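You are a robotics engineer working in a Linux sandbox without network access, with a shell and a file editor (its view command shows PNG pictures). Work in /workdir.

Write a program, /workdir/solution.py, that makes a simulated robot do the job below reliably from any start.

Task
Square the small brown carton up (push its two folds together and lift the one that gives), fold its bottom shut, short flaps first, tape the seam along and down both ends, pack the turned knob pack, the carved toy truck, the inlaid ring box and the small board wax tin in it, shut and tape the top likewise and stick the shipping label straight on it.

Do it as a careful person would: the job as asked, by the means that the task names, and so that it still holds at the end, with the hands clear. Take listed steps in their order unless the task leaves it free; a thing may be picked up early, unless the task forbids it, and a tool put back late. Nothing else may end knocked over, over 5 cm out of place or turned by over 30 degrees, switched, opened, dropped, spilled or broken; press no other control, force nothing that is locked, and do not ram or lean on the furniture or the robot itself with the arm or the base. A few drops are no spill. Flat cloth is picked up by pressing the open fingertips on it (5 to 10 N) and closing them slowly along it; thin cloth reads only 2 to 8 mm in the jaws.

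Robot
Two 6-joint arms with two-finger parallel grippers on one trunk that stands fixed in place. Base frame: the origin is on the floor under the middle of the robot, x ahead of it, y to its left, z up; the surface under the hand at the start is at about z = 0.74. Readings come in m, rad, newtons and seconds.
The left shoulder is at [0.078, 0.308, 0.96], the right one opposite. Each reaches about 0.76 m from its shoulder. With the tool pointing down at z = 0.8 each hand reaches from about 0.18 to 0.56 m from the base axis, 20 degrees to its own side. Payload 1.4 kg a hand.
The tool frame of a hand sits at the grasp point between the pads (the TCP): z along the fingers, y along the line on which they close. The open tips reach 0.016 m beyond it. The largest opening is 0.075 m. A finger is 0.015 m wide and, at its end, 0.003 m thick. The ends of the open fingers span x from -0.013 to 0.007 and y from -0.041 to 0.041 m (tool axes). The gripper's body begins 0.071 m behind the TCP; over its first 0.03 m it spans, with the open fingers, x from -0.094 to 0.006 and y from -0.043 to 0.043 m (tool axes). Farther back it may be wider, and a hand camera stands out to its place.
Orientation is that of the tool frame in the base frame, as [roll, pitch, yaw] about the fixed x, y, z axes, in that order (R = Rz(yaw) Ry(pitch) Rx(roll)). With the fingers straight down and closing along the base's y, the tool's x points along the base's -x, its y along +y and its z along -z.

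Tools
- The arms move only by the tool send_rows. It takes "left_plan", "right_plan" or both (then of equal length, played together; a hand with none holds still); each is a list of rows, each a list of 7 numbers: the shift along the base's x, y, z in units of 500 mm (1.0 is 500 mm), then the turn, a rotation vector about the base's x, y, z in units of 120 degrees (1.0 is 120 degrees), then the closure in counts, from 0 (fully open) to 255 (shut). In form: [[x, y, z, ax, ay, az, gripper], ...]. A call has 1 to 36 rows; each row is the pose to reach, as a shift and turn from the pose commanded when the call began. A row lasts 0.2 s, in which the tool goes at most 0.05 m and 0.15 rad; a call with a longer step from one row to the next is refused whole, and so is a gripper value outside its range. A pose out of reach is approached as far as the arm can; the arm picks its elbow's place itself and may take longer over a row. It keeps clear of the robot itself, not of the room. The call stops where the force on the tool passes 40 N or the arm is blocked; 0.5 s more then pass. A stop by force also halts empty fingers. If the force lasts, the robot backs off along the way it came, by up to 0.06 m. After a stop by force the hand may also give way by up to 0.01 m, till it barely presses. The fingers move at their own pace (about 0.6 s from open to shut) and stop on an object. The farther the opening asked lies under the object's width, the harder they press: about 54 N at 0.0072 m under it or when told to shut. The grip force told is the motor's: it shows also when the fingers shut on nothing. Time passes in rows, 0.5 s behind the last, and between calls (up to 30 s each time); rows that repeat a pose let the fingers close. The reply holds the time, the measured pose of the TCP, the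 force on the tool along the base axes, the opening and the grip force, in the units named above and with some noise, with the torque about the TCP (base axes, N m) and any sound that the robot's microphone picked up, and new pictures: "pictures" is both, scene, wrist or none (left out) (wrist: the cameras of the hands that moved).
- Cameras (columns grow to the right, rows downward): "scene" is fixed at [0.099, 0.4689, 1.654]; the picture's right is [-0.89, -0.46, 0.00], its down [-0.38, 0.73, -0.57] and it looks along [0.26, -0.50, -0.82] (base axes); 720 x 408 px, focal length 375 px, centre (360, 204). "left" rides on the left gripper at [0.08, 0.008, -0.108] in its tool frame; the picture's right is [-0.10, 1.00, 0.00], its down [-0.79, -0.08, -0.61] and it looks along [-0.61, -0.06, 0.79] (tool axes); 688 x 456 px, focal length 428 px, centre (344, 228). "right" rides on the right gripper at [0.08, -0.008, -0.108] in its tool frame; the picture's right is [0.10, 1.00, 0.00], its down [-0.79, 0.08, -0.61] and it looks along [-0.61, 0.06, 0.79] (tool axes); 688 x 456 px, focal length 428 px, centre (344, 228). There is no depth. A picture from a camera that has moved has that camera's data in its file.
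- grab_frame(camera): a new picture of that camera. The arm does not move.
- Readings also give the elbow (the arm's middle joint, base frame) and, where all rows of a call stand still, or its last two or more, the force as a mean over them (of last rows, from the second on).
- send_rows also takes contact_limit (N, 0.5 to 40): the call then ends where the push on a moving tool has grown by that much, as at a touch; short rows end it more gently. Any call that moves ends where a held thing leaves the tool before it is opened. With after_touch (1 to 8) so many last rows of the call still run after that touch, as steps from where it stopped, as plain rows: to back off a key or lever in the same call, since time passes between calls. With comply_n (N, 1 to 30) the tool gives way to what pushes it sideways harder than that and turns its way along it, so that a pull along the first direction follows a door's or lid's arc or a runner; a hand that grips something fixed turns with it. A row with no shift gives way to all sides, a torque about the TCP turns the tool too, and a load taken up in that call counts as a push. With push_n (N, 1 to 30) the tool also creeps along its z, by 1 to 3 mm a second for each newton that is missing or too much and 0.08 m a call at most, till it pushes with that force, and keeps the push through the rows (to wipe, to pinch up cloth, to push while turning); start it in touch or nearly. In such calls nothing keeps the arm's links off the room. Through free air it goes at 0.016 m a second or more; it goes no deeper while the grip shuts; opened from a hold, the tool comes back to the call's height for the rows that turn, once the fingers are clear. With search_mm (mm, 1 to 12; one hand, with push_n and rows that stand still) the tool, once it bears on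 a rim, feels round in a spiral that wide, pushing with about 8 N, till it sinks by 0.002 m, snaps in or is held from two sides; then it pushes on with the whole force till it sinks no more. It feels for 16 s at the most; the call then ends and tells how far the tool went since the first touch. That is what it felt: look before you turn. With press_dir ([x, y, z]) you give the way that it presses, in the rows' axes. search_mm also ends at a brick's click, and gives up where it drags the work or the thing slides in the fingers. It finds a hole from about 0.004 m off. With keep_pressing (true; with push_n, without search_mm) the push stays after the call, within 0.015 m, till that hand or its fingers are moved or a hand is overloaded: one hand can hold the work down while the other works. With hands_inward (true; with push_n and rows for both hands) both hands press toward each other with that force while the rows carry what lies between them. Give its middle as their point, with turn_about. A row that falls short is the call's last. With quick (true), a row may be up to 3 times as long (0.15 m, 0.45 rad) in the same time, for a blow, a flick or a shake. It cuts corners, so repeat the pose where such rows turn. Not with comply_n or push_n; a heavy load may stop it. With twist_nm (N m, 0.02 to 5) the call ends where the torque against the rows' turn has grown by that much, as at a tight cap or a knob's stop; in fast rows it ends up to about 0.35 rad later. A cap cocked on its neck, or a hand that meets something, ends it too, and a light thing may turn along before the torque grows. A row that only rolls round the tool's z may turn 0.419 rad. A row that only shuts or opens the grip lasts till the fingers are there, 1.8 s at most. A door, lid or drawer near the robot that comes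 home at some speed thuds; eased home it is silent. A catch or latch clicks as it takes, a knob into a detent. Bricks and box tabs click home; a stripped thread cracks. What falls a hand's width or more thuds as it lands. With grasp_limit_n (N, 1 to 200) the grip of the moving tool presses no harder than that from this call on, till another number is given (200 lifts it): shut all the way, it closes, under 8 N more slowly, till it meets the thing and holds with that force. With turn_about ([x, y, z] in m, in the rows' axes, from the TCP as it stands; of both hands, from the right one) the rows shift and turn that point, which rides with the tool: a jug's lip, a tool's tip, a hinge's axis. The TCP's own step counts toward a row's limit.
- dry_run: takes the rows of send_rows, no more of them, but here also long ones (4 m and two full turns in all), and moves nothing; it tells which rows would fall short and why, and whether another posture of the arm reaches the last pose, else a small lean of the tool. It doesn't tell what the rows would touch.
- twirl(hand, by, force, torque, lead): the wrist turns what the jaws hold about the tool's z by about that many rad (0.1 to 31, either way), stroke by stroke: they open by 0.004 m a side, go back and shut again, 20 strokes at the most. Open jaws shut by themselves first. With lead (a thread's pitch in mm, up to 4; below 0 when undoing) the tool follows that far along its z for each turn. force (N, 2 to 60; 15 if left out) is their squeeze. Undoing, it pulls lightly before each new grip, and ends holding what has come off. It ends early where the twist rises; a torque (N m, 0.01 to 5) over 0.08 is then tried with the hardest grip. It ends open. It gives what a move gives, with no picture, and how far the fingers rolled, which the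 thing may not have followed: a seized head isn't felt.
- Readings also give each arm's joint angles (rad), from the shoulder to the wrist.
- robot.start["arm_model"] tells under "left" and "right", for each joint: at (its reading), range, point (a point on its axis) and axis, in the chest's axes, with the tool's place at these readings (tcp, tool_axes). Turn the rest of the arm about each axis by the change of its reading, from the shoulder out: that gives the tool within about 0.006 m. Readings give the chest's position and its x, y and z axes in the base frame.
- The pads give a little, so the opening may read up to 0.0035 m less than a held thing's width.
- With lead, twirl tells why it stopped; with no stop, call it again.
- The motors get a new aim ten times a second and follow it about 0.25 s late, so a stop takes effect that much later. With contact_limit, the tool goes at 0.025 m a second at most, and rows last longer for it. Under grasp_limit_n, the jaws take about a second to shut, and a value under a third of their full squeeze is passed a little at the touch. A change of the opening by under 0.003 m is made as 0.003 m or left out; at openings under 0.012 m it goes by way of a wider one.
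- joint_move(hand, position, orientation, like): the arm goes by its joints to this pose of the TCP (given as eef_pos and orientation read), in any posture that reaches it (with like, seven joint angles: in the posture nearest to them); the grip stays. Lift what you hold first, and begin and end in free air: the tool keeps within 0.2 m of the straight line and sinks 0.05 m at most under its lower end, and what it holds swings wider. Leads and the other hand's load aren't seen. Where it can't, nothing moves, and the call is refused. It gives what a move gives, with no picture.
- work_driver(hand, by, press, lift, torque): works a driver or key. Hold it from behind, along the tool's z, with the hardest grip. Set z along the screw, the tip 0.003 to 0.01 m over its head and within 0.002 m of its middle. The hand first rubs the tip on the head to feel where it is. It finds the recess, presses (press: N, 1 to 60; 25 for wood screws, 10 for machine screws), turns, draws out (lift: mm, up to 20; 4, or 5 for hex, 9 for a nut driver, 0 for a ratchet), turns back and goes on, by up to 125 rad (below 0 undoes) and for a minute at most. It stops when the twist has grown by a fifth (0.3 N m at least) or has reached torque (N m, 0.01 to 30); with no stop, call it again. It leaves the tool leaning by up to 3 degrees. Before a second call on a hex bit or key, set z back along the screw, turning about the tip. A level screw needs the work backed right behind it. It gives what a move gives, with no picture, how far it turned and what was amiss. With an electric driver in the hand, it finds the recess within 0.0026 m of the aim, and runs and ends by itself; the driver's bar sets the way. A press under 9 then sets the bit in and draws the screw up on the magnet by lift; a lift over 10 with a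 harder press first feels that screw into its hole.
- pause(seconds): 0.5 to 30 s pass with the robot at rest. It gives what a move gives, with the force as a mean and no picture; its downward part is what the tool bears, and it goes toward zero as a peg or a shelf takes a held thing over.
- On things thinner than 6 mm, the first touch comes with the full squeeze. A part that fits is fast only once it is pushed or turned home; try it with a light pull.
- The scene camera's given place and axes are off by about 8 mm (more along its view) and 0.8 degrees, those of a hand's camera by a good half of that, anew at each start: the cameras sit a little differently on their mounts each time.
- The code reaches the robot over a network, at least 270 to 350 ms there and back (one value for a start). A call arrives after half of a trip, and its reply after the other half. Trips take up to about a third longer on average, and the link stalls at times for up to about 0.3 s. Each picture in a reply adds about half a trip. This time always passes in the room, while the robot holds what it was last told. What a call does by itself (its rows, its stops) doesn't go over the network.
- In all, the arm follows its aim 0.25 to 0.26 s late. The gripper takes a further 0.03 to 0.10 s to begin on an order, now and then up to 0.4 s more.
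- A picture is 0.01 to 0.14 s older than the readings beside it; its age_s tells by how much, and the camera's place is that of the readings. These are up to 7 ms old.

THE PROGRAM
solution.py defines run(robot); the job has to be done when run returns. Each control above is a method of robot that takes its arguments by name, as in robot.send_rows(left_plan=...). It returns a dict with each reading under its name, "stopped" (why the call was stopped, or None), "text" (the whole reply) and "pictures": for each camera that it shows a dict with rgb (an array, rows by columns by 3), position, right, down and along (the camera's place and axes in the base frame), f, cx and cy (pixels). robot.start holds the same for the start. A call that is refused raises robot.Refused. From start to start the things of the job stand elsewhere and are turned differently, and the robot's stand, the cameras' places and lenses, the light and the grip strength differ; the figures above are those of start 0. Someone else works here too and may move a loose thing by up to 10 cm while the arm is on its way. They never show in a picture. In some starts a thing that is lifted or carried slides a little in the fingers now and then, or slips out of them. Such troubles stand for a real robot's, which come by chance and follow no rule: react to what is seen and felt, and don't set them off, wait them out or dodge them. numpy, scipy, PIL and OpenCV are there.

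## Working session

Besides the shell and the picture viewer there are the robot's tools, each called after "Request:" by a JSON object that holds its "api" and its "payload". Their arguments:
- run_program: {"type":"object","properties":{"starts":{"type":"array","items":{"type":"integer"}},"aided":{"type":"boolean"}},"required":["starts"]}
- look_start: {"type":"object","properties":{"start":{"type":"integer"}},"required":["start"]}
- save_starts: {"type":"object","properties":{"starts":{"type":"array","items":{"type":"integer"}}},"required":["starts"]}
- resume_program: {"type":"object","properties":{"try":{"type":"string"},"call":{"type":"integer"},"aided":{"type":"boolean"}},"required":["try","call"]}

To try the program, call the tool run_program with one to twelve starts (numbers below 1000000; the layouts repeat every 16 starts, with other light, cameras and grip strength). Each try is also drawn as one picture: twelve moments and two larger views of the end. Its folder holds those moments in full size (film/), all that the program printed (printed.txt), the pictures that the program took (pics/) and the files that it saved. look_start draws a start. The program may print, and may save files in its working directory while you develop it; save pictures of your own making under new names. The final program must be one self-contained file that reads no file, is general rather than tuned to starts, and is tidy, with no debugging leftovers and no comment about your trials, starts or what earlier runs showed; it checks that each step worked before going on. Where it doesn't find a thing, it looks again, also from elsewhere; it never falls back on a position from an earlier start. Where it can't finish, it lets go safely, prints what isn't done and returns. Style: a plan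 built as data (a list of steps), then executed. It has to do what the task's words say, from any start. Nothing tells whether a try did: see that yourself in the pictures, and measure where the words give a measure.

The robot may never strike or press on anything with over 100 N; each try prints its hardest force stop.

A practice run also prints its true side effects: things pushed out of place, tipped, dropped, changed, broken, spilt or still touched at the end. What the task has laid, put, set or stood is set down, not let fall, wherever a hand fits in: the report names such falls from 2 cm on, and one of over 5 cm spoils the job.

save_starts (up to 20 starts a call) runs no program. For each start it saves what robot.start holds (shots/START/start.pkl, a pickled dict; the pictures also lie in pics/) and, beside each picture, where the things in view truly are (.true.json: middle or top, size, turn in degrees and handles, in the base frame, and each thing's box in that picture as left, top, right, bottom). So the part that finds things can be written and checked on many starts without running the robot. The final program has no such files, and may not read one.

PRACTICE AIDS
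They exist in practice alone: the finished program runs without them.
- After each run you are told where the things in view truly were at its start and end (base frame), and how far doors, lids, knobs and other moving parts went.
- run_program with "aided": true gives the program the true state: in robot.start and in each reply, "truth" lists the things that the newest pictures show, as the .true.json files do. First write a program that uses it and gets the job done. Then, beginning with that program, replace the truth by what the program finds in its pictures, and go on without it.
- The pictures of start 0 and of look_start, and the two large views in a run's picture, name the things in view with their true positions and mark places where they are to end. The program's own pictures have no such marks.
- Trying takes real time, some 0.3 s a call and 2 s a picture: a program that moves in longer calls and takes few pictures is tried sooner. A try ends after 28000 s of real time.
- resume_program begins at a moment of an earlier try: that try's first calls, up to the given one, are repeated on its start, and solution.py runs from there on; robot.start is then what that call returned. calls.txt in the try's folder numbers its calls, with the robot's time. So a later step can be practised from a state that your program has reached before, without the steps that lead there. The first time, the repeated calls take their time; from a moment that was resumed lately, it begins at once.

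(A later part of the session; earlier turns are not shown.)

```bash
cd /workdir && wc -l fin/*.py && cat fin/g_job.py
```

```text
   211 fin/a_kin.py
   249 fin/b_bot.py
    84 fin/c_things.py
   266 fin/d_see.py
   182 fin/e_find.py
   386 fin/f_holds.py
   215 fin/g_job.py
   192 fin/h_carry.py
   188 fin/i_carton.py
   140 fin/j_seal.py
    95 fin/k_pack.py
    96 fin/l_label.py
    63 fin/z_plan.py
  2367 total
# ---------------------------------------------------------------- the job's state

REST = {'left': Way(V(0.26, 0.40, 0.99), tool(25, 10), pt=ZERO), 'right': Way(V(0.26, -0.44, 0.99), tool(-30, 10), pt=ZERO)}
CAMERA_AT = {hand: V(0.08, 0.008 * SIDE[hand], -0.108) for hand in HANDS}


def camera_axes(hand):
    """A hand camera's right, down and along in the tool frame, as columns."""
    along, down = unit((-0.61, -0.06 * SIDE[hand], 0.79)), V(-0.79, -0.08 * SIDE[hand], -0.61)
    right = unit(np.cross(down, along))
    return np.c_[right, np.cross(along, right), along]


def watching(hand, eye, target, roll):
    """The waypoint that puts a hand's camera at eye, with target above the fingers in its picture."""
    along = unit(target - eye); down = rotv(along * rad(roll)) @ unit(np.cross(along, np.cross(V(1, 0, 0), along)))
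    R = np.c_[np.cross(down, along), down, along] @ Rx(-13) @ camera_axes(hand).T
    return Way(eye, R, 75, pt=CAMERA_AT[hand])


class Job(Bot):
    """The robot, its cameras and what it knows of the table."""

    def __init__(self, robot):
        super().__init__(robot)
        self.carton, self.spots = None, {}      # spots: x, y and yaw of each thing that stands on the table
        self.doubts = []                        # other states that the carton may be in, until it has been seen
        self.layout, self.gun_home = None, None
        self.missed = []                        # the hands and waypoints of grasps that came to nothing
        self.holding = {}                       # by hand: the thing in it, the grip, and the spot that it was taken from

    def boxes(self, *without):
        """What stands on the table, as boxes."""
        things = [box for name, spot in self.spots.items() if name not in without for box in shape(name, spot)]
        return things + [box for carton in (self.carton, *self.doubts) if 'carton' not in without for box in carton.boxes()]

    def room(self, *without): return Room(self.boxes(*without), self.near, {hand: arm.offset for hand, arm in self.arms.items()}, self.missed)

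    def expect(self, carton, *otherwise):
        """Notes the state that the carton is about to be brought into. It may stay as it is, or end otherwise."""
        self.carton, self.doubts = carton, [self.carton, *otherwise]

    def rest(self, *hands, boxes=None):
        """Takes hands to their resting places; where the way of one is barred, the other one first."""
        def back(hand):
            if norm(self.arms[hand].goal(ZERO).p - REST[hand].p) > 0.03: self.travel(hand, REST[hand], boxes or self.boxes())

        for hand in hands or HANDS:
            try:
                back(hand)
            except NoWay:
                back(OTHER[hand])
                back(hand)

    def hold(self, kind, room=None, **given):
        """The best hold of a kind for the carton as it is, sought also from the choices that the layout has made."""
        tried = []
        for start in [(), *(hold.choices for _, hold in self.layout.holds() if type(hold) is kind)]:
            tried.append(kind.suited(room or self.room('carton'), start, **{'carton': self.carton, **given}))
            if tried[-1].left_over < 1: break
        best = min(tried, key=lambda hold: hold.left_over)
        self.log_hold(best)
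        return best

    def withdraw(self, ways, **options):
        """Moves the hands towards their waypoints as far as they reach with ease."""
        for hand, way in ways.items():
            arm, own_room = self.arms[hand], self.own_room(hand)
            for p in np.linspace(way.p, arm.goal(way.pt).p, 9):
                ways[hand] = way.but(p=p)
                q, margin = ways[hand].solve(hand)
                if min(margin + 0.03, *to_limits(q - arm.offset)) > 0.04 and own_room(q) > min(0.003, own_room(arm.q) - 0.002): break
        return self.move(ways, **{'step': 18, **options})

    def freedom(self, hand, way):
        """How far an arm at a waypoint would be from the other arm."""
        arm, other = self.arms[hand], self.arms[OTHER[hand]]
        return apart(*balls(hand, way.solve(hand)[0] - arm.offset), *balls(other.hand, other.q - other.offset))

    def go(self, hand, way, boxes=None, **options):
        """Takes a hand to a waypoint, the other one making way where it has to."""
        if self.freedom(hand, way) > 0.005:
            with contextlib.suppress(NoWay): return self.travel(hand, way, boxes or self.boxes(), **options)
        self.rest(OTHER[hand])
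        self.travel(hand, way, boxes or self.boxes(), **options)

    def gather(self, ways):
        """Takes the hands to their waypoints, first the one whose place is the freer, or else the other one."""
        order = sorted(ways, key=lambda hand: -self.freedom(hand, ways[hand]))
        try:
            self.go(order[0], ways[order[0]])
            for hand in order[1:]: self.travel(hand, ways[hand], self.boxes())
        except NoWay:
            self.rest()
            for hand in order[::-1]: self.travel(hand, ways[hand], self.boxes())
        self.settle(*ways)

    def viewpoints(self, hand, targets, boxes, reach, sides):
        """One viewpoint on each target, in postures that differ as much as they can, in a short order.

        sides gives for the first targets from about which way they are to be seen.
        """
        points, own_room, chosen = hand_points(0.075), self.own_room(hand), []
        for target, side in itertools.zip_longest(targets, sides):
            fine = []
            for spread in np.linspace(0.1, 0.5, 600 if side is None else 2000):
                slant = unit(V(*self.rng.normal(size=2) * 0.55, 1) if side is None else unit(side) + self.rng.normal(size=3) * spread)
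                way = watching(hand, target + slant * self.rng.uniform(*reach), target, self.rng.uniform(-180, 180))
                q, margin = way.solve(hand)
                ordinary = slant[2] > 0.6 and abs(q[4] - math.pi / 2) < 0.9 and margin > 0.2 and chain(hand, q)[2][3:, 0].min() > 0.14
                if ordinary and own_room(q) > 0.02 and clearance(hand, q, points, boxes) > 0.035:
                    unlike = [norm((q - c) * V(1.5, 1.5, 1.5, 1, 1, 0.6)) for c, _ in chosen] or [-norm(q - self.arms[hand].q)]
                    fine.append((min(unlike), q, way))
                    if len(fine) == (25 if side is None else 6): break
            if fine: chosen.append(max(fine, key=lambda f: f[0])[1:])
        q = self.arms[hand].q
        while chosen:
            q, way = chosen.pop(int(np.argmin([abs(c - q).max() for c, _ in chosen])))
            yield way

    def tour(self, hand, targets, boxes, reach=(0.27, 0.42), sides=()):
        """Takes a hand's picture of each target that it can get a view of."""
        for way in self.viewpoints(hand, targets, boxes, reach, sides):
            try: self.travel(hand, way, boxes)
            except Trouble: continue
            yield self.eyes.look(hand)

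    def spot_of(self, name, views, near=None, witnesses=1):
        """Where at least so many of the views show a thing, or None. What has a colour like its own is left out of them."""
        alike = ('carton', 'leaflet', 'gun', 'toy truck', 'ring box') if name in ('toy truck', 'ring box') else ()
        spot, seen = locate(name, views, self.boxes(name, *{'carton', *self.spots} - {*alike}), near)
        return spot if len({patch.view for patch in seen}) >= witnesses else None

    def note(self, name, spot):
        """Keeps a thing's new spot, at the one of its like turns that is nearest to the old; gives how far it moved."""
        old = self.spots[name]
        self.spots[name] = V(*spot[:2], old[2] + wrap(spot[2] - old[2], SYMMETRY[name]))
        return norm(spot[:2] - old[:2])

    def find(self, name):
        """Looks for a thing that is not where it was, ever wider about that place."""
        self.rest()
        last, views = on_table(*self.spots[name]), [self.eyes.look('scene')]
        hand = 'left' if last.origin[1] > -0.1 else 'right'
        for spread in (30, 80, 150):
            views += self.tour(hand, [last(*self.rng.normal(size=2) * spread) for _ in range(2)], self.boxes() + UNEXPLORED[:1])
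            spot = self.spot_of(name, views)
            if spot is not None: return self.note(name, spot)
            hand = OTHER[hand] if abs(last.origin[1]) < 0.25 else hand
        raise Trouble(f'the {name} is not to be seen')

    def see_label(self, spot, boxes):
        """Looks closely at the label on its feeder. Gives its exact spot, or None where it is not there, and the views."""
        views = list(self.tour('left', [on_table(*spot)(0, -10, LABEL_HEIGHT)] * 2, boxes, (0.23, 0.3)))
        if not views: return None, []
        spot, share = fit_label(views, spot, (14, 8, 4))
        self.log_text(f'label {fmt(spot * V(1000, 1000, 1))} {share:.2f}')
        return spot if share > 0.45 else None, views

    def see_carton(self, *hands):
        """Looks at the carton from the scene camera and with the hands, and brings its state up to date. Gives the views."""
        views = []
        for _ in range(3):
            for hand in hands or HANDS:
                middle, sides = corners(self.carton.boxes()[::3]).mean((0, 1)), [self.carton.frame.along(0, SIDE[hand], 1.1)]
                views += self.tour(hand, [middle] * 2, self.boxes(), (0.33, 0.45), () if self.carton.lying else sides)
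            views.append(self.eyes.look('scene'))
            carton, share = seen_carton(views, (self.carton, *self.doubts))
            self.log(carton, share, views)
            if share > 0.5:
                self.carton, self.doubts = carton, []
                return views
            self.rest(*hands)
        raise Trouble('the carton is not to be seen as it should be')


UNEXPLORED = [(V(0.5, 0, TABLE), LEVEL, V(0.4, 1, 0.09)), (V(0.86, -0.3, TABLE), LEVEL, V(0.3, 0.4, 0.4)),
              (V(0.4, 0.9, 1), LEVEL, V(1, 0.33, 1)), (V(0.4, -1, 1), LEVEL, V(1, 0.28, 1))]
OVERVIEW = {'left': [(0.27, 0.2), (0.5, 0.25), (0.52, 0.05)], 'right': [(0.45, -0.5), (0.64, -0.3), (0.24, -0.35)]}
CARTON_MARKS = {'left': [(-70, -70), (-70, 70), (-40, 0), (0, -60), (0, 60), (-70, 0)],
                'right': [(-50, -70), (-50, 70), (200, -70), (200, 70), (75, 0), (150, 0)]}


def survey(job):
    """Looks at the table from many postures, and calibrates arms and cameras on the flat carton."""
    first = [job.eyes.refresh(View(camera, job.robot.start['pictures'][camera], job.arms)) for camera in ('scene', 'right')]
    job.rest(boxes=UNEXPLORED)
    views = [job.eyes.look('scene')]
    spot = flat_carton(first + views)
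    for hand in ('right', 'left'):
        views += job.tour(hand, [V(x, y, TABLE) for x, y in OVERVIEW[hand]], UNEXPLORED, (0.36, 0.48))
        if spot is None: spot = flat_carton(views)
        if spot is None: raise Trouble('the flat carton is not to be seen')
        views += job.tour(hand, [on_table(*spot)(*mark) for mark in CARTON_MARKS[hand]], UNEXPLORED)
        job.rest(hand, boxes=UNEXPLORED)
    job.carton, share = job.eyes.calibrate(views, spot, (50, 45, 30, 18, 10, 6))
    job.log(job.carton, share, views)
    if share < 0.5: raise Trouble('the pictures of the flat carton do not agree')
    job.near, job.sides = table_edges(views)
    for name in ('feeder', 'leaflet', 'gun', *GOODS):
        hand = 'right' if name in ('leaflet', 'gun') else 'left'
        for witnesses in (2, 2, 2, 1):
            if name == 'feeder':
                spot, close = job.see_label(feeder(views, job.near, job.sides[1]), UNEXPLORED)
                views += close
            else:
                spot = leaflet(views, job.boxes()) if name == 'leaflet' else job.spot_of(name, views, None, witnesses)
            if spot is not None: break
            views += job.tour(hand, [V(x, y, TABLE) + job.rng.normal(size=3) * V(0.06, 0.06, 0) for x, y in OVERVIEW[hand]], UNEXPLORED)
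        else:
            raise Trouble(f'the {name} is not to be seen')
        job.spots[name] = spot
    job.gun_home = job.spots['gun']
    job.rest()
```

```bash
cd /workdir && cat fin/i_carton.py
```

```text
# ---------------------------------------------------------------- squaring the carton

CREASE_SETS = 7         # seconds for which a crease is held, so that it springs back less


def fixtures(job): return job.room('carton', 'gun', *GOODS)


def flat_spots(room):
    """Spots, unlike one another, at which the flat carton may be squared; the likeliest first."""
    usual = [likely for likely, _ in Squaring.CHOICES.values()]
    spots = map(np.array, itertools.product(np.arange(0.36, 0.52, 0.025), np.arange(-0.28, -0.07, 0.03), range(-128, -59, 11)))
    spots = sorted(spots, key=lambda spot: norm(Squaring(usual, carton=Carton(spot)).strains(room)))
    while spots:
        yield spots[0]
        spots = [spot for spot in spots if norm((spot - spots[0]) / V(0.06, 0.07, 20)) > 1]


def arrange(job):
    """Chooses where on the table each piece of work is done."""
    room, plans = fixtures(job), []
    def best(): return min(plans, key=lambda plan: plan.left_over)

    for (x, y, yaw), good_enough in zip(flat_spots(room), (1.2, 1.5, 1.8, 2, 2.5, 3)):
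        plans.append(Arrangement.suited(room, (x, y, yaw, between(x, 0.36, 0.4), between(y, -0.1, 0.5), -42), known={}))
        if best().left_over < good_enough: break
    if best().left_over > 1.2: plans.append(Arrangement.suited(room, best().choices, known={}))
    job.layout = best()
    job.layout.known.clear()
    job.log_layout(plans)


def fit_to_square(job):
    return job.hold(Squaring).left_over < 1.2 and job.hold(Raising, carton=job.carton.but(skew=90), goal=job.layout.standing).left_over < 1.2


def make_room(job, *holds):
    """Moves away what stands in the way of these holds and of the layout's work that is still to come."""
    clear_away(job, Sweep(*job.layout.to_come(job.carton), *holds).points, ('gun', *GOODS))


def stroke(job, hold):
    """Presses both fingertips on the carton, and draws them along with the pull that its friction takes."""
    job.gather({hand: hold.press(hand, 0, 30) for hand in HANDS})
    job.play({hand: [hold.press(hand, 0, 8), hold.press(hand, 0, 0, 1)] for hand in HANDS}, step=5, hold=2)
    felt = {hand: np.clip((arm.pose()[0] - arm.goal().p)[2] * 1000, -4, 6) for hand, arm in job.arms.items()}
    def press(hand, share, effort, pull=ZERO): return hold.press(hand, share, effort=effort, pull=pull, higher=felt[hand])

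    shares, ways = np.linspace(0, hold.part, 9), {hand: [] for hand in HANDS}
    for hand, (last, share) in itertools.product(HANDS, zip(shares, shares[1:])):
        step = hold.press(hand, share).p - hold.press(hand, last).p
        ways[hand].append(press(hand, share, 1, hold.PULL * step / (norm(step) + 0.0002)))
    job.play(ways, step=8, hold=2)
    for _ in range(3):
        misses = {hand: (hold.press(hand, hold.part).p - arm.pose()[0]) * V(1, 1, 0) for hand, arm in job.arms.items()}
        job.log_text(str([fmt(m[:2] * 1000) for m in misses.values()]))
        if not 0.005 < max(map(norm, misses.values())) < 0.025: break
        ways = {hand: [press(hand, hold.part, 0, ways[hand][-1].F + 130 * miss)] for hand, miss in misses.items()}
        job.play(ways, hold=2)
    job.play({hand: press(hand, hold.part, 0.7).but(p=arm.pose()[0]) for hand, arm in job.arms.items()})
    job.withdraw({hand: arm.goal().back(0, 40) for hand, arm in job.arms.items()})
    job.carton = job.carton.but(spot=hold.spot(hold.part))
    job.see_carton()


def slide(job, kind, goal, will_do):
    """Slides the carton under both fingertips until it is at goal, or near it where will_do says that it will do.

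    Each stroke aims past the goal by as much as the last one fell short.
    """
    lost = kind.LOST
    for strokes in range(9):
        off = job.carton.spot - goal
        far = max(norm(off[:2]) / 0.01, abs(off[2]) / 3)
        if far < 1 + strokes // 4 or (far < 3.3 and will_do(job)): return
        aim = goal - np.sign(off) * np.minimum(lost, 3 * abs(off))
        make_room(job, job.hold(kind, fixtures(job), goal=aim))
        hold = job.hold(kind, goal=aim)
        stroke(job, hold)
        lost = np.clip((job.carton.spot - hold.spot(hold.part)) * np.sign(off), 0, V(0.012, 0.012, 14))
    raise Trouble('the carton does not slide into place')


def pin_lower_layer(job, hold):
    """Feels with the left fingertip for the narrow ledge by which the lower layer juts out, and presses on it."""
    def height(y):
        trace, job.trace = job.trace, False
        job.move({'left': [job.left.goal().back(0, 14), hold.pin(y - 5, 22)]}, step=12)
        job.move({'left': [hold.pin(y - 2, 13), hold.pin(y, 7), *(hold.pin(y, 7, push) for push in (1.3, 2.7, 4))]}, step=4, hold=1)
        job.trace = trace
        return (job.left.pose()[0][2] - TABLE) * 1000

    def on_ledge(z): return 1.3 < z - np.median(heights[:3]) < 4.8

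    y, heights = -137, [height(-139), height(-137)]
    while y < -108 and heights[-1] < np.median(heights[:3]) + 4.8 and not all(map(on_ledge, heights[-3:])):
        y += 2; heights.append(height(y))
    job.log_text(f'ledge {y} {fmt(heights, 1)}')
    for back in (0, 2, 3.5, 1, 5):
        if on_ledge(height(y - back) if back else heights[-1]):
            job.move({'left': [hold.pin(y - back, 6, push) for push in (7, 10, 13)]}, hold=1)
            job.log_text(f'  {back} {(job.left.pose()[0][2] - TABLE) * 1000:.1f}')
            return True
    return False


def push_over(job, hold):
    """Lifts the far fold with the right fingertip and pushes it over, as far as it takes to spring back upright."""
    job.move({'right': [hold.fold(0, 0, 18).back(0, 5), hold.fold(0, 0, 15).but(F=-1.5 * UP)]}, step=4, hold=1)
    floor = UP * (job.right.pose()[0][2] - TABLE - 0.001)
    def arc(angles, push): return {'right': [way.but(p=way.p + floor) for way in (hold.fold(angle, push) for angle in angles)]}

    job.move(arc([0], 2), step=4, hold=1)
    job.move(arc((3, 6, 12, 20, 30), 3), step=8)
    job.move(arc((45, 60, 75, 90, 105, 120, hold.OVER), 3), step=12)
    job.call('pause', seconds=CREASE_SETS)
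    job.move(arc((120, 105, 90, 75, 60), 0), step=12)


def square(job):
    """Pins the lower layer, lifts the far fold and pushes it past upright, so that the carton springs back to square."""
    for _ in range(4):
        if job.carton.skew > 75: return
        if job.carton.skew < 40: slide(job, Dragging, job.layout.flat, fit_to_square)
        make_room(job)
        hold = job.hold(Squaring)
        job.gather({'left': hold.unpinned(), 'right': hold.fold(0, 0, 22).back(0, 25)})
        if pin_lower_layer(job, hold):
            job.expect(*(job.carton.but(skew=skew) for skew in (90, 18, 40, 65)))
            push_over(job, hold)
        job.withdraw({'left': hold.unpinned()})
        job.see_carton()
    raise Trouble('the carton does not open')


def carry_by_flap(job, hold):
    """Pinches a long flap, and takes the carton by it to where it is to stand. Where it comes down on something, it is drawn off."""
    job.rest('right')
    job.gather({'left': hold.pinch(0, 44).back(60)})
    job.move({'left': hold.pinch(0, 44)}, step=15, hold=1)
    job.move({'left': hold.pinch(0, 0)}, hold=3)
    if not 1.2 < job.left.gap < 6: raise Trouble('the flap is not between the fingers')
    job.expect(job.carton.but(spot=hold.goal, lying=False))
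    job.move({'left': [hold.pinch(angle) for angle in range(10, 91, 10)]}, step=12, turn=0.08, hold=1)
    down = hold.pinch(90)
    for aside in (0.04, 0.07):
        if job.left.pose(ZERO)[0][2] < down.p[2] + 0.022: break
        back = down.p + hold.state(90).along(0, -aside)
        job.move({'left': [down.but(p=p) for p in (job.left.pose(ZERO)[0] + 0.02 * UP, back + 0.09 * UP, back + 0.012 * UP, down.p)]}, step=10, hold=1)
    job.move({'left': hold.pinch(90, 40)}, hold=2)
    job.withdraw({'left': hold.pinch(90, 40).back(55)})
    job.see_carton()


def stand_up(job):
    """Stands the lying carton on its far end."""
    if job.carton.lying:
        make_room(job)
        carry_by_flap(job, job.hold(Raising, goal=job.layout.standing))
    if job.carton.lying: raise Trouble('the carton does not stand')


def bring_back(job):
    """Takes the open carton back to its place where it has strayed from it."""
    off = job.carton.spot - job.layout.standing
    if (norm(off[:2]) > 0.032 or abs(off[2]) > 11) and job.carton.upper[2] < 25:
        hold = job.hold(Shifting, goal=job.layout.standing)
        if hold.left_over < 6: carry_by_flap(job, hold)


def lay_down(job):
    """Lays the carton that stands on its open end on its side."""
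    if job.carton.lying: return
    slide(job, Turning, job.layout.tipping, lambda job: job.hold(Tipping, goal=job.layout.laid).left_over < 1.5)
    hold = job.hold(Tipping, goal=job.layout.laid)
    def both(*step): return {hand: hold.squeeze(hand, *step) for hand in HANDS}

    job.gather(both(0, 0, 30))
    job.play(both(0, 0, 12), step=10)
    job.play(both(0, 2), step=6, hold=1)
    job.play(both(0, 7), hold=2)
    job.expect(hold.laid())
    job.play({hand: [hold.squeeze(hand, angle, 7) for angle in range(15, 91, 15)] for hand in HANDS}, step=12, turn=0.08, hold=1)
    job.play({hand: [hold.squeeze(hand, 90), hold.squeeze(hand, 90, 0, 20)] for hand in HANDS}, step=10, hold=1)
    job.withdraw({hand: hold.squeeze(hand, 90, 0, 25).back(20, 40) for hand in HANDS})
    job.see_carton()
    if not job.carton.lying: raise Trouble('the carton does not tip over')
```

```bash
cd /workdir && sed -n 1,115p runs/102_start66/log.txt | cut -c1-200
```

```text
  see #37 [513 -264 -116] 0.79 n17 err[12 -5 -0]-0
  label [630 77 -111] 0.99
  TROUBLE #67 survey: the gun is not to be seen
  see #105 [517 -265 -117] 0.72 n17 err[12 -1 -0]-1
  label [634 73 -112] 1.00
  TROUBLE #137 survey: the gun is not to be seen
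  see #177 [516 -265 -116] 0.80 n18 err[12 -2 -0]-0
  label [632 73 -112] 0.81
0 look the table over #180 cpu33 real460 m493 
  layout [463 -182 -98] [410 -118 -43] [435 -101 -81] [439 -87 -97] [0.5]
1 choose where to work #180 cpu34 real496 m493 
  Dragging 0.03 -0.03 -3 -86 -100 30 32 140 -20 8 0 | 1.1
  toy  #180 0.1 l20[486 32 -88][477 100 -43]
#183 l[-265 -168 76] F[0 0 -1] g59 lW=2 c[523 -255 742]-116/0
#184 l[-257 -163 59] F[-0 0 -1] g59 
#185 l[-260 -163 58] F[0 0 -1] g59 
#186 l[-253 -158 33] F[0 0 -1] g59 
#187 l[-253 -157 32] F[0 0 -1] g30 
#188 l[-253 -160 82] F[0 -0 1] g30 
#190 l[-310 -196 43] F[0 -0 0] g30 
#191 l[-308 -190 28] F[0 -0 0] g30 
#192 l[-310 -198 31] F[0 1 -1] g30 
#193 l[-311 -197 31] F[0 0 -0] g60 
#194 l[-314 -208 91] F[0 -0 1] g60 
  wax  #195 0.3 l0[338 -45 -139][357 100 -139]
#198 l[-117 -257 70] F[-0 0 0] 
#199 l[-117 -259 24] F[-0 1 -0] 
#200 l[-116 -257 23] F[-0 -0 1] g54 
#201 l[-116 -256 77] F[0 0 1] g54 
#203 l[-257 -304 38] F[0 -0 0] g54 
#204 l[-257 -305 23] F[0 0 0] g54 
#205 l[-258 -306 23] F[0 -0 1] 
#206 l[-258 -306 89] F[0 -0 1] 
  ring #207 0.2 l30[452 -69 -181][557 160 -136]
#210 l[-166 -155 72] F[0 0 -1] 
#211 l[-157 -148 54] F[0 0 -0] 
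#212 l[-157 -148 55] F[0 -0 -0] 
#213 l[-146 -143 32] F[0 1 -1] 
#214 l[-145 -139 33] F[0 -0 -1] g52 
#215 l[-147 -143 83] F[0 -0 0] g52 
#217 l[-399 -151 45] F[0 0 -1] g52 
#218 l[-395 -143 27] F[-0 -0 -0] g52 
#219 l[-399 -152 30] F[0 1 -1] g52 
#220 l[-399 -152 30] F[0 0 -1] 
#221 l[-403 -169 82] F[-0 -0 2] 
  Dragging 0.03 -0.03 -3 -86 -100 30 32 140 -20 8 0 | 1.1
#225 l[-85 -99 45] F[-0 -0 -1] r[140 -21 42] F[0 0 -0] 
#226 l[-86 -101 41] F[0 0 -1] 
#227 l[-87 -107 7] F[0 1 -8] r[143 -22 12] F[-0 1 -10] 
#228 l[-96 -209 8] F[-0 -5 -6] r[90 -44 11] F[-3 -4 -5] lW=2 c[480 -176 742]-96/0
  ['[-5 2]', '[-8 10]']
#229 l[-96 -209 8] F[-0 -5 -6] r[90 -46 12] F[-3 -5 -6] 
  ['[-5 1]', '[-6 9]']
#230 l[-97 -213 8] F[0 -5 -7] r[88 -51 12] F[-4 -6 -5] lW=2 c[477 -173 742]-96/0
  ['[-2 -2]', '[-3 5]']
#231 l[-97 -213 8] F[0 -5 -7] r[88 -52 12] F[-4 -7 -6] lW=2 c[477 -172 742]-96/0
#232 l[-100 -209 9] F[0 -1 -5] r[90 -47 12] F[-1 -1 -4] 
#233 l[-100 -212 45] F[1 -0 0] r[89 -49 52] F[-1 0 -1] lW=2 c[476 -171 742]-96/0
  see #242 [470 -180 -96] 0.81 n5 err[9 -5 -0]-0
  Squaring -25 75 35 180 29 | 0.0
#245 r[281 -44 26] F[-0 -0 -0] 
  ledge -123 [2.2 2.3 2.3 2.1 2.2 2.0 2.1 4.7 10.9]
#266 l[-26 -128 2] F[-0 2 -12] 
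    2 2.0
#267 r[278 -45 6] F[-1 0 -4] 
#268 r[245 -49 9] F[0 0 2] 
#269 r[220 -52 79] F[0 1 1] 
#270 r[7 -49 101] F[1 -0 1] 
#272 r[183 -47 128] F[0 0 1] lW=2 c[477 -171 742]-96/0
#273 l[-27 -142 15] F[-0 -1 0] lW=2 c[476 -171 742]-96/0
  see #282 [472 -177 -97] 0.90 n5 err[6 -4 -0]-1
  Squaring -25 75 35 180 29 | 0.0
#285 l[-27 -142 20] F[0 0 0] 
#286 l[-25 -141 22] F[-0 -0 0] 
  ledge -125 [1.8 2.3 2.2 2.0 2.0 2.1 4.0 9.6]
#309 l[-27 -130 1] F[-0 2 -12] lW=2 c[477 -171 742]-96/0
    1 1.4
#310 r[277 -45 6] F[-1 0 -3] 
#311 r[246 -48 10] F[0 -0 1] 
#312 r[221 -50 79] F[0 0 1] 
#313 r[8 -48 102] F[-1 0 -1] 
#315 r[182 -47 129] F[0 0 1] 
#316 l[-28 -144 16] F[0 0 0] 
  see #325 [471 -179 -97] 0.81 n5 err[9 -5 -0]-1
  Squaring -25 75 35 180 29 | 0.0
#328 l[-24 -141 23] F[-0 -0 -0] r[280 -45 27] F[-0 0 -0] 
#329 l[-28 -144 19] F[0 -0 0] 
  ledge -123 [2.1 2.2 2.3 2.1 2.2 1.8 1.8 4.3 9.1]
#350 l[-26 -130 1] F[-0 2 -12] 
    2 0.7
#351 r[276 -45 6] F[-1 0 -3] 
#352 r[244 -49 10] F[0 -0 1] lW=2 c[478 -171 742]-96/0
#353 r[220 -48 81] F[0 0 1] 
#354 r[8 -49 102] F[-0 -0 -0] 
#356 r[184 -46 130] F[-0 0 -0] 
#357 l[-27 -142 15] F[0 -0 0] 
  see #366 [474 -177 -97] 0.92 n5 err[6 -4 -0]-1
  Squaring -25 75 35 180 29 | 0.0
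  Raising 0 45 16 90 0.30 0.00 0.00 | 0.0
  Squaring -25 75 35 180 29 | 0.0
#369 l[-24 -140 23] F[0 0 0] r[280 -45 28] F[-0 0 -1] 
#370 l[-28 -145 19] F[0 0 -0] 
  ledge -123 [1.8 2.0 2.2 2.1 1.9 1.8 3.9 4.8 9.5]
#395 l[-24 -128 1] F[-0 3 -13] lW=2 c[479 -172 742]-97/0
    1 1.1
#396 r[276 -44 6] F[-1 0 -3] lW=2 c[480 -172 742]-97/0
#397 r[245 -48 8] F[0 -0 1] 
#398 r[221 -50 81] F[0 0 1] 
#399 r[7 -47 102] F[-1 0 -2] 
#401 r[182 -45 130] F[0 0 -0] 
#402 l[-29 -144 15] F[0 -0 0] 
  see #412 [475 -178 -97] 0.89 n5 err[7 -4 -0]-0
  TROUBLE #412 square: the carton does not open
#413 l[-99 -84 286] F[-1 -0 1] r[44 -212 336] F[-0 1 -0] 
  see #424 [475 -179 -98] 0.92 n5 err[7 -4 -0]-1
```

```bash
cd /workdir && for s in 91 76 74 78 77 63 88 81 73; do echo "=== $s"; grep -n -A9 "  ledge" runs/102_start$s/log.txt | cut -c1-130 | head -12; done
```

```text
=== 91
39:  ledge -119 [0.5 0.5 0.5 0.5 0.7 0.7 0.6 0.6 0.3 3.1 8.1]
40-#111 l[-27 -125 -0] F[-0 1 -12] lW=2 c[445 -258 742]-114/0
41-    2 -0.3
42-#112 r[275 -44 2] F[-1 0 -2] 
43-#113 r[259 -41 3] F[-2 -1 1] lW=2 c[447 -257 742]-113/0
44-#114 r[240 -39 69] F[-3 -1 2] lW=28 c[448 -256 742]-113/0
45-#115 r[12 -45 103] F[-2 -0 -3] lW=135 c[449 -256 742]-113/0
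46-#117 r[182 -44 124] F[0 -0 1] lW=91 c[449 -256 742]-113/0
47-#118 l[-27 -142 15] F[-0 -1 1] 
48-  see #127 [463 -249 -112] 0.85 n5 sk91 [4 3 2 -2] err[-12 10 -0]1
=== 76
95:  ledge -121 [2.5 2.7 2.3 2.7 2.5 2.5 2.6 3.8 5.2 5.3]
96-#190 l[-23 -125 2] F[-0 3 -12] 
97-    0 2.0
98-#191 r[275 -46 -0] F[-0 -0 -1] lW=2 c[473 -198 742]-97/0
99-#192 r[260 -46 1] F[-2 -0 1] lW=2 c[473 -197 742]-97/0
100-#193 r[241 -40 67] F[-3 -1 2] lW=28 c[475 -195 742]-96/0
101-#194 r[14 -48 100] F[-3 1 -4] 
102-#196 r[185 -46 123] F[-0 0 -1] lW=91 c[476 -195 742]-96/0
103-#197 l[-26 -142 17] F[0 -0 0] lW=90 c[474 -193 742]-96/0
104-  see #206 [476 -190 -96] 0.85 n5 sk90 [-1 -3 0 1] err[-3 1 -0]-0
=== 74
74:  ledge -121 [1.1 1.2 0.9 1.1 0.9 0.8 0.9 2.5 3.7 8.4]
75-#158 l[-26 -127 -0] F[-0 2 -12] lW=2 c[476 -189 742]-105/0
76-    2 -0.3
77-#159 r[274 -45 3] F[-0 -0 -2] 
78-#160 r[259 -45 4] F[-2 -0 -0] 
79-#161 r[240 -40 70] F[-3 -1 2] lW=28 c[478 -187 742]-104/0
80-#162 r[11 -46 104] F[-2 0 -3] lW=135 c[479 -186 742]-104/0
81-#164 r[184 -46 124] F[0 -0 0] lW=91 c[479 -186 742]-104/0
82-#165 l[-30 -144 16] F[0 -1 1] 
83-  see #175 [472 -185 -103] 0.89 n5 sk91 [-1 0 -1 0] err[1 -7 -0]1
=== 78
35:  ledge -117 [1.0 0.9 1.2 1.0 1.0 1.1 1.1 0.9 0.8 3.0 3.8 8.2]
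36-#117 l[-25 -125 -2] F[-0 2 -11] lW=2 c[466 -163 742]-89/0
37-    3.5 -1.9
38-#118 r[274 -45 -0] F[-0 -0 -1] 
39-#119 r[248 -49 1] F[-0 0 1] lW=2 c[469 -154 742]-90/0
40-#120 r[221 -49 74] F[-0 0 0] lW=2 c[470 -144 742]-91/0
41-#121 r[6 -48 96] F[-0 -0 -1] 
42-#123 r[183 -45 123] F[0 -0 0] 
43-#124 l[-29 -145 12] F[-0 -0 0] 
44-  see #129 [462 -144 -92] 0.87 n3 err[0 -8 -0]-1
--
50:  ledge -117 [1.1 1.0 0.9 0.8 0.7 1.0 0.9 0.9 1.1 1.1 2.6 8.5]
=== 77
35:  ledge -117 [4.6 4.9 5.0 4.8 4.7 4.8 4.6 5.0 6.0 7.4 7.3 12.0]
36-#109 l[-26 -121 5] F[0 2 -13] lW=2 c[454 -234 742]-105/0
37-    2 4.8
38-#110 r[277 -46 4] F[-1 0 -3] 
39-#111 r[258 -46 5] F[-2 -0 0] 
40-#112 r[239 -43 70] F[-3 -1 2] lW=28 c[456 -233 742]-105/0
41-#113 r[13 -47 105] F[-3 0 -5] lW=134 c[456 -233 742]-105/0
42-#115 r[184 -45 127] F[-0 -0 -1] lW=90 c[456 -234 742]-105/0
43-#116 l[-32 -145 12] F[0 -1 1] lW=89 c[455 -233 742]-105/0
44-  see #126 [444 -247 -107] 0.90 n5 sk89 [0 2 -2 -0] err[16 -7 -0]-2
=== 63
46:  ledge -121 [4.2 4.3 4.2 4.5 4.2 3.9 4.3 6.1 6.3 7.1]
47-#115 l[-24 -124 4] F[-0 2 -13] lW=2 c[478 -128 742]-107/0
48-    0 4.3
49-#116 r[275 -47 0] F[-0 -0 -1] 
50-#117 r[257 -48 1] F[-2 -0 -1] 
51-#118 r[237 -41 69] F[-3 -1 1] lW=29 c[481 -126 742]-105/0
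52-#119 r[11 -48 100] F[-1 0 -2] lW=135 c[482 -125 742]-105/0
53-#121 r[184 -45 123] F[-0 0 -0] lW=91 c[482 -125 742]-105/0
54-#122 l[-32 -146 12] F[0 -1 2] lW=90 c[479 -123 742]-106/0
55-  see #131 [465 -127 -106] 0.89 n5 sk90 [3 2 -3 6] err[7 -12 -0]-0
=== 88
68:  ledge -121 [2.1 2.0 2.2 2.0 2.2 2.2 1.8 3.8 4.7 8.9]
69-#305 l[-24 -127 1] F[-1 2 -12] lW=2 c[467 -190 742]-107/0
70-    2 0.9
71-#306 r[275 -45 3] F[-1 -0 -2] 
72-#307 r[256 -46 5] F[-2 -0 1] 
73-#308 r[236 -41 72] F[-2 -0 2] lW=29 c[470 -188 742]-107/0
74-#309 r[9 -48 104] F[-1 0 -3] lW=135 c[470 -188 742]-106/0
75-#311 r[184 -45 127] F[-0 0 -1] lW=91 c[470 -188 742]-106/0
76-#312 l[-28 -145 18] F[0 0 -0] 
77-  see #321 [457 -191 -107] 0.89 n5 sk91 [-1 2 -2 -1] err[6 -12 -0]-1
=== 81
38:  ledge -121 [0.2 0.0 0.3 -0.0 0.3 0.3 -0.2 2.0 3.0 7.7]
39-#106 l[-25 -128 -2] F[-0 2 -12] 
40-    2 -1.9
41-#107 r[273 -45 -0] F[0 -0 0] 
42-#108 r[258 -46 1] F[-2 -0 -0] lW=2 c[443 -260 742]-120/0
43-#109 r[238 -41 69] F[-3 -1 2] lW=29 c[445 -259 742]-119/0
44-#110 r[10 -48 99] F[-1 0 -2] lW=135 c[446 -259 742]-119/0
45-#112 r[184 -46 122] F[-0 0 -1] lW=91 c[446 -259 742]-119/0
46-#113 l[-25 -143 16] F[-0 -1 1] 
47-  see #123 [436 -256 -118] 0.71 n5 sk90 [4 2 -2 -1] err[2 -10 -0]1
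=== 73
30:  ledge -121 [2.3 2.1 2.1 2.0 2.6 2.2 2.1 3.4 4.5 4.9]
31-#101 l[-23 -126 1] F[-1 2 -12] lW=2 c[479 -208 742]-110/0
32-    0 0.9
33-#102 r[276 -45 5] F[-1 0 -3] lW=2 c[479 -209 742]-110/0
34-#103 r[260 -44 7] F[-3 -0 -0] lW=2 c[479 -208 742]-110/0
35-#104 r[240 -39 75] F[-3 -1 1] lW=29 c[482 -206 742]-109/0
36-#105 r[12 -47 106] F[-2 -0 -3] lW=135 c[482 -206 742]-109/0
37-#107 r[183 -45 129] F[0 0 1] lW=91 c[483 -206 742]-109/0
38-#108 l[-27 -144 14] F[0 -0 0] lW=90 c[479 -203 742]-109/0
39-  see #117 [478 -193 -106] 0.78 n5 sk89 [1 2 -1 -2] err[-9 -3 -0]3
```

```bash
cd /workdir && sed -n '/^class Squaring/,/^class Raising/p' fin/f_holds.py; cat fin/c_things.py
```

```text
class Squaring(Hold):
    """The left fingertip pins the lower layer of the flat carton; the right one lifts the far fold and pushes it over.

    The layer juts out by less than the fingers are thick, so they have to lean across its edge by ACROSS degrees.
    They keep it down from LEVER mm off the near fold.
    """
    CHOICES = dict(pin_x=(-25, 18), az=(75, 10), tilt=(35, 3), fold_az=(180, 12), fold_tilt=(29, 3))
    FOLD_Y, OVER, ACROSS, LEVER = -45, 137, 29, 72

    def pin(self, y, z, push=0):
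        at = self.carton.frame
        return Way(at(self.pin_x, y, z), at.R @ tool(self.az, self.tilt, self.az + 3), 0, at.along(0, max(push - 5, 0) / 4, -push))

    def unpinned(self): return self.pin(-142, 22)

    def fold(self, angle, push=0, out=0):
        at = self.carton.frame; R = at.R @ Ry(-angle)
        r, under = np.interp(angle, (0, 90), (148, 137)) + out, np.interp(angle, (0, 6, 60), (1.5, 7.4, 4))
        force = at.along(-max(sin(angle), angle < 90), 0, cos(angle) * (0.5 if angle < 90 else 1)) * push
        return Way(at(110, self.FOLD_Y, BOARD) + R @ V(r, 0, -under) / 1000, at.R @ tool(self.fold_az, self.fold_tilt, self.fold_az - 90), 0, force)

    def strains(self, room):
        at, pin = self.carton.frame, self.pin(-124, 3, 10)
        strain = [room.bears([at(self.pin_x, -135), at(275, self.FOLD_Y)], 15), room.bears(at(0, 0), 60),
                  lack(self.tilt * sin(self.az), self.ACROSS, 1.5), lack(self.pin_x, self.LEVER - LENGTH / 2, 4)]
        for angle in (2, 90, 120, self.OVER):
            boxes = self.carton.but(skew=angle).boxes()
            strain += room.strain({'left': pin, 'right': self.fold(angle, 3)}, boxes, 2) + [room.keeps(skin(boxes, 0.04), 10)]
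        return strain + room.strain({'left': self.unpinned(), 'right': self.fold(60)})


class Raising(Hold):
# ---------------------------------------------------------------- the things

BOARD, FLAP = 3.5, 75.5                 # the card's thickness and a flap's length, mm
LENGTH, WIDTH, HEIGHT = 220, 150, 101   # the carton inside, mm
GOODS = {'knob pack': (80, 48, 36), 'toy truck': (92, 44, 38), 'ring box': (52, 52, 38), 'wax tin': (56, 56, 30)}
LABEL, LABEL_HEIGHT, LEAFLET_LEAN = (76, 114, 0.2), 75, 35
ROLL, ROLLER = V(40, 8, 29), V(151, -52, 29)    # the tape roll's and the roller's middles in the gun's frame
GUN_GRIP = Frame((-0.055, -0.018, 0.025), tool(180, -12))       # the tool's place on the gun while it tapes


def panels(frame, skew, upper, lower):
    """The carton's twelve panels as boxes, about the middle of its walls: x along the seam, z along the tube.

    Walls and flaps go round from the long wall at -y; a flap is 0 degrees open and 90 shut.
    """
    slant = V(cos(skew), sin(skew), 0) * WIDTH / 2; long = V(LENGTH / 2, 0, 0)
    folds = [-long - slant, long - slant, long + slant, -long + slant]; boxes = []
    for k in range(4):
        a, b = folds[k], folds[(k + 1) % 4]
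        width = norm(b - a); u = (b - a) / width; inward = V(-u[1], u[0], 0)
        half = HEIGHT / 2 - BOARD * (k % 2)
        boxes.append(frame.box((a + b - inward * BOARD) / 2, (width, BOARD, 2 * half), np.c_[u, inward, UP]))
        for end, angle in ((1, upper[k]), (-1, lower[k])):
            out, under = UP * end * cos(angle) + inward * sin(angle), inward * cos(angle) - UP * end * sin(angle)
            boxes.append(frame.box((a + b + out * FLAP - under * BOARD) / 2 + UP * end * half,
                                   (width - 2 * BOARD, BOARD, FLAP), np.c_[u, under, out]))
    return boxes


def backed(panel, mm):
    """A panel's box made thicker by mm on its inner face, or on its outer face where mm is negative."""
    middle, axes, half = panel
    return middle + axes[:, 1] * mm / 2000, axes, half + V(0, abs(mm) / 2000, 0)


class Carton:
    """The carton's state. Its frame lies on the table: under the lower long wall's middle while the carton
    lies (the upper end then points along -y), and under the carton's middle while it stands."""

    def __init__(self, spot, lying=True, skew=2, upper=(0, 0, 0, 0), lower=(0, 0, 0, 0)):
        self.spot, self.lying, self.skew, self.upper, self.lower = V(*spot), lying, skew, V(*upper), V(*lower)

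    def but(self, **changes): return Carton(**{**vars(self), **changes})

    @property
    def frame(self): return on_table(*self.spot)

    @property
    def rim(self):
        """The height of the long flaps' upper hinges while it stands, mm."""
        return HEIGHT + (BOARD if self.lower.min() > 45 else FLAP)

    @property
    def middle(self):
        at = self.frame
        if self.lying: return Frame(at(WIDTH / 2 * cos(self.skew), 0, BOARD + WIDTH / 2 * sin(self.skew)), at.R @ Rx(90))
        return Frame(at(0, 0, self.rim - HEIGHT / 2), at.R)

    def boxes(self): return panels(self.middle, self.skew, self.upper, self.lower)
    def with_flaps(self, flaps, angle): return self.but(upper=np.where(np.isin(range(4), flaps), angle, self.upper))

    def variants(self):
        """The states in which one upper flap, or a pair, stands quite otherwise."""
        for pair, angles in (((1, 3), (5, 45, 84)), ((0, 2), (5, 50, 90))):
            for flaps, angle in itertools.product((pair, *pair), angles):
                if abs(self.upper[np.ravel(flaps)] - angle).min() > 25: yield self.with_flaps(flaps, angle)


def block(size, middle): return V(*middle) + SIGNS * size / 2
def disc(r, z, x=0, y=0): return np.array([(x + r * cos(a), y + r * sin(a), z) for a in range(0, 360, 15)])
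def gun_boxes(at): return [at.box(ROLL, (100, 100, 58)), at.box((-85, -18, 27), (140, 30, 34)), at.box((125, -35, 29), (80, 60, 58))]


GUN_SKIN = np.vstack([disc(r, z, *c[:2])[::k] for r, c, k in ((55, ROLL, 2), (12, ROLLER, 4)) for z in (0, 58)] + [block((140, 24, 34), (-85, -18, 27))])


def shape(name, spot):
    """A thing's boxes where it stands at spot (x, y and yaw)."""
    at = on_table(*spot)
    if name == 'gun': return gun_boxes(at)
    if name == 'feeder': return [at.box((0, 26, 37.5), (120, 118, 75)), at.box((0, 0, LABEL_HEIGHT), LABEL)]
    if name == 'leaflet': return [at.box((110, 0, 124), (30, 520, 330), Ry(LEAFLET_LEAN))]
    return [at.box((0, 0, GOODS[name][2] / 2), GOODS[name])]
```

```bash
cd /workdir && ls runs/102_start66/ runs/102_start66/film | head -50; ls runs/102_start66/pics | wc -l; cat src/devtail.py
```

```text
runs/102_start66/:
calls.txt
fail.pkl
film
film.png
log.txt
pics
printed.txt
s1.pkl
s2.pkl
solution.py

runs/102_start66/film:
00_0s.png
01_115s.png
02_230s.png
03_581s.png
04_926s.png
05_1194s.png
06_1631s.png
07_1894s.png
08_2149s.png
09_2487s.png
10_2744s.png
11_2972s.png
438

# ======== dev
import os, pickle, resource, sys, time
def fmt(v, k=0): return '[' + ' '.join(f'{x:.{k}f}' for x in v) + ']'
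def _slim(v):
    w = copy.copy(v)
    for k in ('light', 'strength', 'hue', 'brown', 'hidden'): vars(w).pop(k, None)
    return w
FOLDS = True
class Dev(Job):
    n = 0; T = {}; trace = False; shots = []; gaps = []
    def call(s, name, **a):
        r = Job.call(s, name, **a); s.n += 1
        if r.get('truth'): s.T = {**s.T, **{t['name'].replace('small brown ', ''): t for t in r['truth']}}
        if r.get('stopped') or 'out of reach' in r.get('text', ''): print(f'  #{s.n} NOTE', str(r['stopped'])[:90], [l[:120] for l in r['text'].split('\n') if 'reach' in l])
        s.sounds = [l for l in r.get('text', '').split('\n') if l.startswith('heard')]
        if s.sounds and not s.trace: print(f'  #{s.n}', *s.sounds)
        s.gaps = s.gaps + [f'{a.gap:.1f}' for a in s.arms.values() if a.opening == 0 and a.gap < 1 and a.hand == 'left']
        if name == 'joint_move': print(f'  #{s.n} realigned', a['hand'])
        return r
    def move(s, ways, **k):
        ok = Job.move(s, ways, **k)
        if s.trace and not any(w.joints for ws in ways.values() for w in (ws if isinstance(ws, list) else [ws])): s.say({h: (w[-1] if isinstance(w, list) else w).pt for h, w in ways.items()})
        return ok
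    def log(s, c, share, views):
        s.views = views; o = f'  see #{s.n} {fmt(c.spot * V(1000, 1000, 1))} {share:.2f} n{len(views)}'
        if c.skew > 20: o += f' sk{c.skew:.0f} {fmt(c.upper)}'
        if 'carton' in s.T:
            t = s.T['carton']; m = panels(c.middle, c.skew, c.upper, c.lower)
            k = min((0, 2), key=lambda k: norm(m[3 * k][0] - t['centre'])); o += f" err{fmt((m[3 * k][0] - t['centre']) @ c.frame.R * 1000)}{wrap(c.spot[2] - t['yaw'], 180):.0f}"
        print(o)
    def log_layout(s, plans): a = s.layout; print('  layout', *[fmt(x * [1000, 1000, 1]) for x in (a.flat, a.standing, a.tipping, a.laid)], fmt([p.left_over for p in plans], 1))
    def log_hold(s, h): print(' ', type(h).__name__, ' '.join(f'{getattr(h, n):.{0 if abs(c[1]) > 1 else 2}f}' for n, c in h.CHOICES.items()), f'| {h.left_over:.1f}')
    def log_choice(s, name, b):
        t = f'  {name[:4]} #{s.n} {b[0]:.1f} ' + (f'{b[1][0]}{deg(math.acos(-b[2].R[2, 2])):.0f}' + fmt(s.spots[name] * V(1000, 1000, 1)) + fmt(b[3] * V(1000, 1000, 1)) if len(b) > 1 else '')
        if t != getattr(s, 'said', ''): print(t)
        s.said = t
    def log_fold(s, a, f, k):
        if FOLDS: print(' ', fmt(a), fmt(f, 1), fmt(k), *[f"{t['now']:.0f}" for n, t in sorted(s.T.items()) if 'now' in t and 'flap' in n and 8 < t['now'] and abs(t['now'] - 90) > .35], end=';')
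    def log_away(s, a, m): print(f'a{a}/{m * 1000:.0f}' if a or m < 0.009 else '', end='')
    def log_text(s, t): 'by_right' in t or 'direct' in t or print(' ', t)
    def shot(s, im):
        s.shots = s.shots + [cv2.resize(np.ascontiguousarray(im), (344, 228), interpolation=cv2.INTER_AREA)]
        rows = [np.hstack((s.shots + [s.shots[0] * 0] * 3)[k:k + 4]) for k in range(0, len(s.shots), 4)]; cv2.imwrite('peek.png', np.vstack(rows)[..., ::-1])
    def log_tape(s, c, views):
        print('  tape', fmt(c, 2), s.state()); at = s.carton.frame; e = 113.5
        u, y = np.meshgrid(np.arange(-200, 201, 1.), np.arange(-75, 76, 1.)); X = at.origin + np.stack([np.clip(u, -e, e), y, s.carton.rim + BOARD - np.maximum(abs(u) - e, 0)], -1) @ at.R.T / 1000
        N = np.stack([np.sign(u) * (abs(u) > e), 0 * u, 1. * (abs(u) <= e)], -1) @ at.R.T; out = np.zeros((*u.shape, 3))
        for m in (u < -e, abs(u) <= e, u > e):
            def worth(v): d = v.p - X[m]; return np.nan_to_num(laid_on(v, v.light * 0 + 1, X) [m] * (d * N[m]).sum(-1) / norm(d, axis=-1)).mean()
            v = max(views, key=worth); uv = v.px(X).astype('float32'); im = cv2.remap(v.rgb, uv[..., 0], uv[..., 1], cv2.INTER_LINEAR)[m].astype(float)
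            out[m] = im * 150 / np.percentile(im.max(1), 60).clip(10)
        for k in range(0, 81, 20): out[:8, [int(200 + e + k), int(200 - e - k)]] = 255
        s.shot(out.clip(0, 255).astype('uint8'))
    def log_hang(s, x, share, views, boxes):
        t = s.T.get('shipping label'); print('  hang', fmt(x, 1), f'{share:.2f}', t and wrap(t['yaw'] + 90 - s.T['carton']['yaw'], 180))
        for v in views:
            im = v.rgb.copy(); cv2.polylines(im, [cv2.convexHull(v.px(corners(boxes)[0]).astype('int32'))], True, (255, 0, 255)); s.shot(im)
    def say(s, pts):
        o = f'#{s.n}'; at = s.carton.frame
        for h, pt in pts.items():
            a = s.arms[h]; o += f" {h[0]}{fmt(at.local(a.pose(pt)[0]))} F{fmt(a.exerts(pt) @ at.R)}" + (f' g{a.gap:.0f}' if 0.5 < a.gap < 73 else '')
        now = s.state(); print(o, now if now != getattr(s, 'was', '') else '', *s.sounds); s.was = now
    def state(s):
        T = s.T
        o = ' '.join(f"{''.join(w[0] for w in n.split()[1:-1])}{'W' if 'wall' in n else ''}={t['now']:.0f}" for n, t in sorted(T.items()) if 'now' in t and abs(t['now']) >= 1.5 and n not in ('carton back wall', 'carton right wall') and (s.carton.lower.min() < 45 or 'bottom' not in n))
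        if 'carton' in T: o += f" c{fmt(V(*T['carton']['centre']) * 1000)}{T['carton']['yaw']:.0f}/{T['carton']['tilt']}"
        return o
def _enc(o):
    if isinstance(o, (Arm, Eyes, Carton, Frame, Way, View, Hold)): return ('@', type(o).__name__, {k: _enc(v) for k, v in vars(_slim(o) if isinstance(o, View) else o).items() if k != 'bot'})
    if isinstance(o, dict): return {k: _enc(v) for k, v in o.items()}
    if isinstance(o, (list, tuple)): return type(o)(map(_enc, o))
    return o
def _dec(o):
    if isinstance(o, tuple) and len(o) == 3 and isinstance(o[0], str) and o[0] == '@':
        x = object.__new__(globals()[o[1]]); vars(x).update(_dec(o[2])); return x
    if isinstance(o, dict): return {k: _dec(v) for k, v in o.items()}
    if isinstance(o, (list, tuple)): return type(o)(map(_dec, o))
    return o
def save_state(job, path, views=False):
    pickle.dump(_enc({k: v for k, v in vars(job).items() if k not in ('robot', 'reply', 'left', 'right', 'trace', 'shots') and (views or k != 'views')}), open(path, 'wb'))
def load_state(path, robot=None):
    job = Dev(robot) if robot else object.__new__(Dev)
    vars(job).update(_dec(pickle.load(open(path, 'rb')))); job.eyes.bot = job; job.left, job.right = job.arms['left'], job.arms['right']
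    job.heard = ''; job.stopped = None; vars(job).setdefault('holding', {}); vars(job).setdefault('doubts', []); vars(job).setdefault('missed', [])
    if job.layout and hasattr(job.layout, '8 lean'):
        L = job.layout; old = {'5': '8', '6': '9', '7': '5', '8': '6', '9': '7'}
        job.layout = Arrangement([getattr(L, old.get(n[0], n[0]) + n[1:], c[0]) for n, c in Arrangement.CHOICES.items()], known={})
    if robot:
        for a in job.arms.values(): a.take(robot.start)
    return job
_print, _t0 = print, time.time()
def print(*a, **k):
    with open(os.environ.get('LOG', 'log.txt'), 'a') as f: _print(*a, **k, file=f)
if os.getcwd() == '/workdir' and os.path.basename(sys.argv[0]) != 'solution.py' and 'TOOLS' in globals(): print = _print
def run(robot):
    import traceback
    job = load_state(f'/workdir/runs/{RESUME}/s{FIRST}.pkl', robot) if RESUME else Dev(robot)
    for k, (what, *step) in enumerate(PLAN):
        if not FIRST <= k <= LAST: continue
        job.trace = k in TRACE; t = time.process_time()
        try: ok = work(job, *step)
        except Exception: ok = False; job.trouble = traceback.format_exc()[-700:]
        if not ok:
            print(f'FAILED {k} {what} #{job.n}:', job.trouble); _print(f'FAILED {k} {what} #{job.n}:', job.trouble); save_state(job, 'fail.pkl', True); return
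        if k in (5, 17, 18): print('  gaps', {g: job.gaps.count(g) for g in sorted(set(job.gaps))})
        job.gaps = []
        save_state(job, f's{k + 1}.pkl', True); vars(job).pop('views', None)
        print(f'{k} {what} #{job.n} cpu{time.process_time() - t:.0f} real{time.time() - _t0:.0f} m{resource.getrusage(0).ru_maxrss // 1024}', job.state() if job.trace else '')
    _print('done')
```

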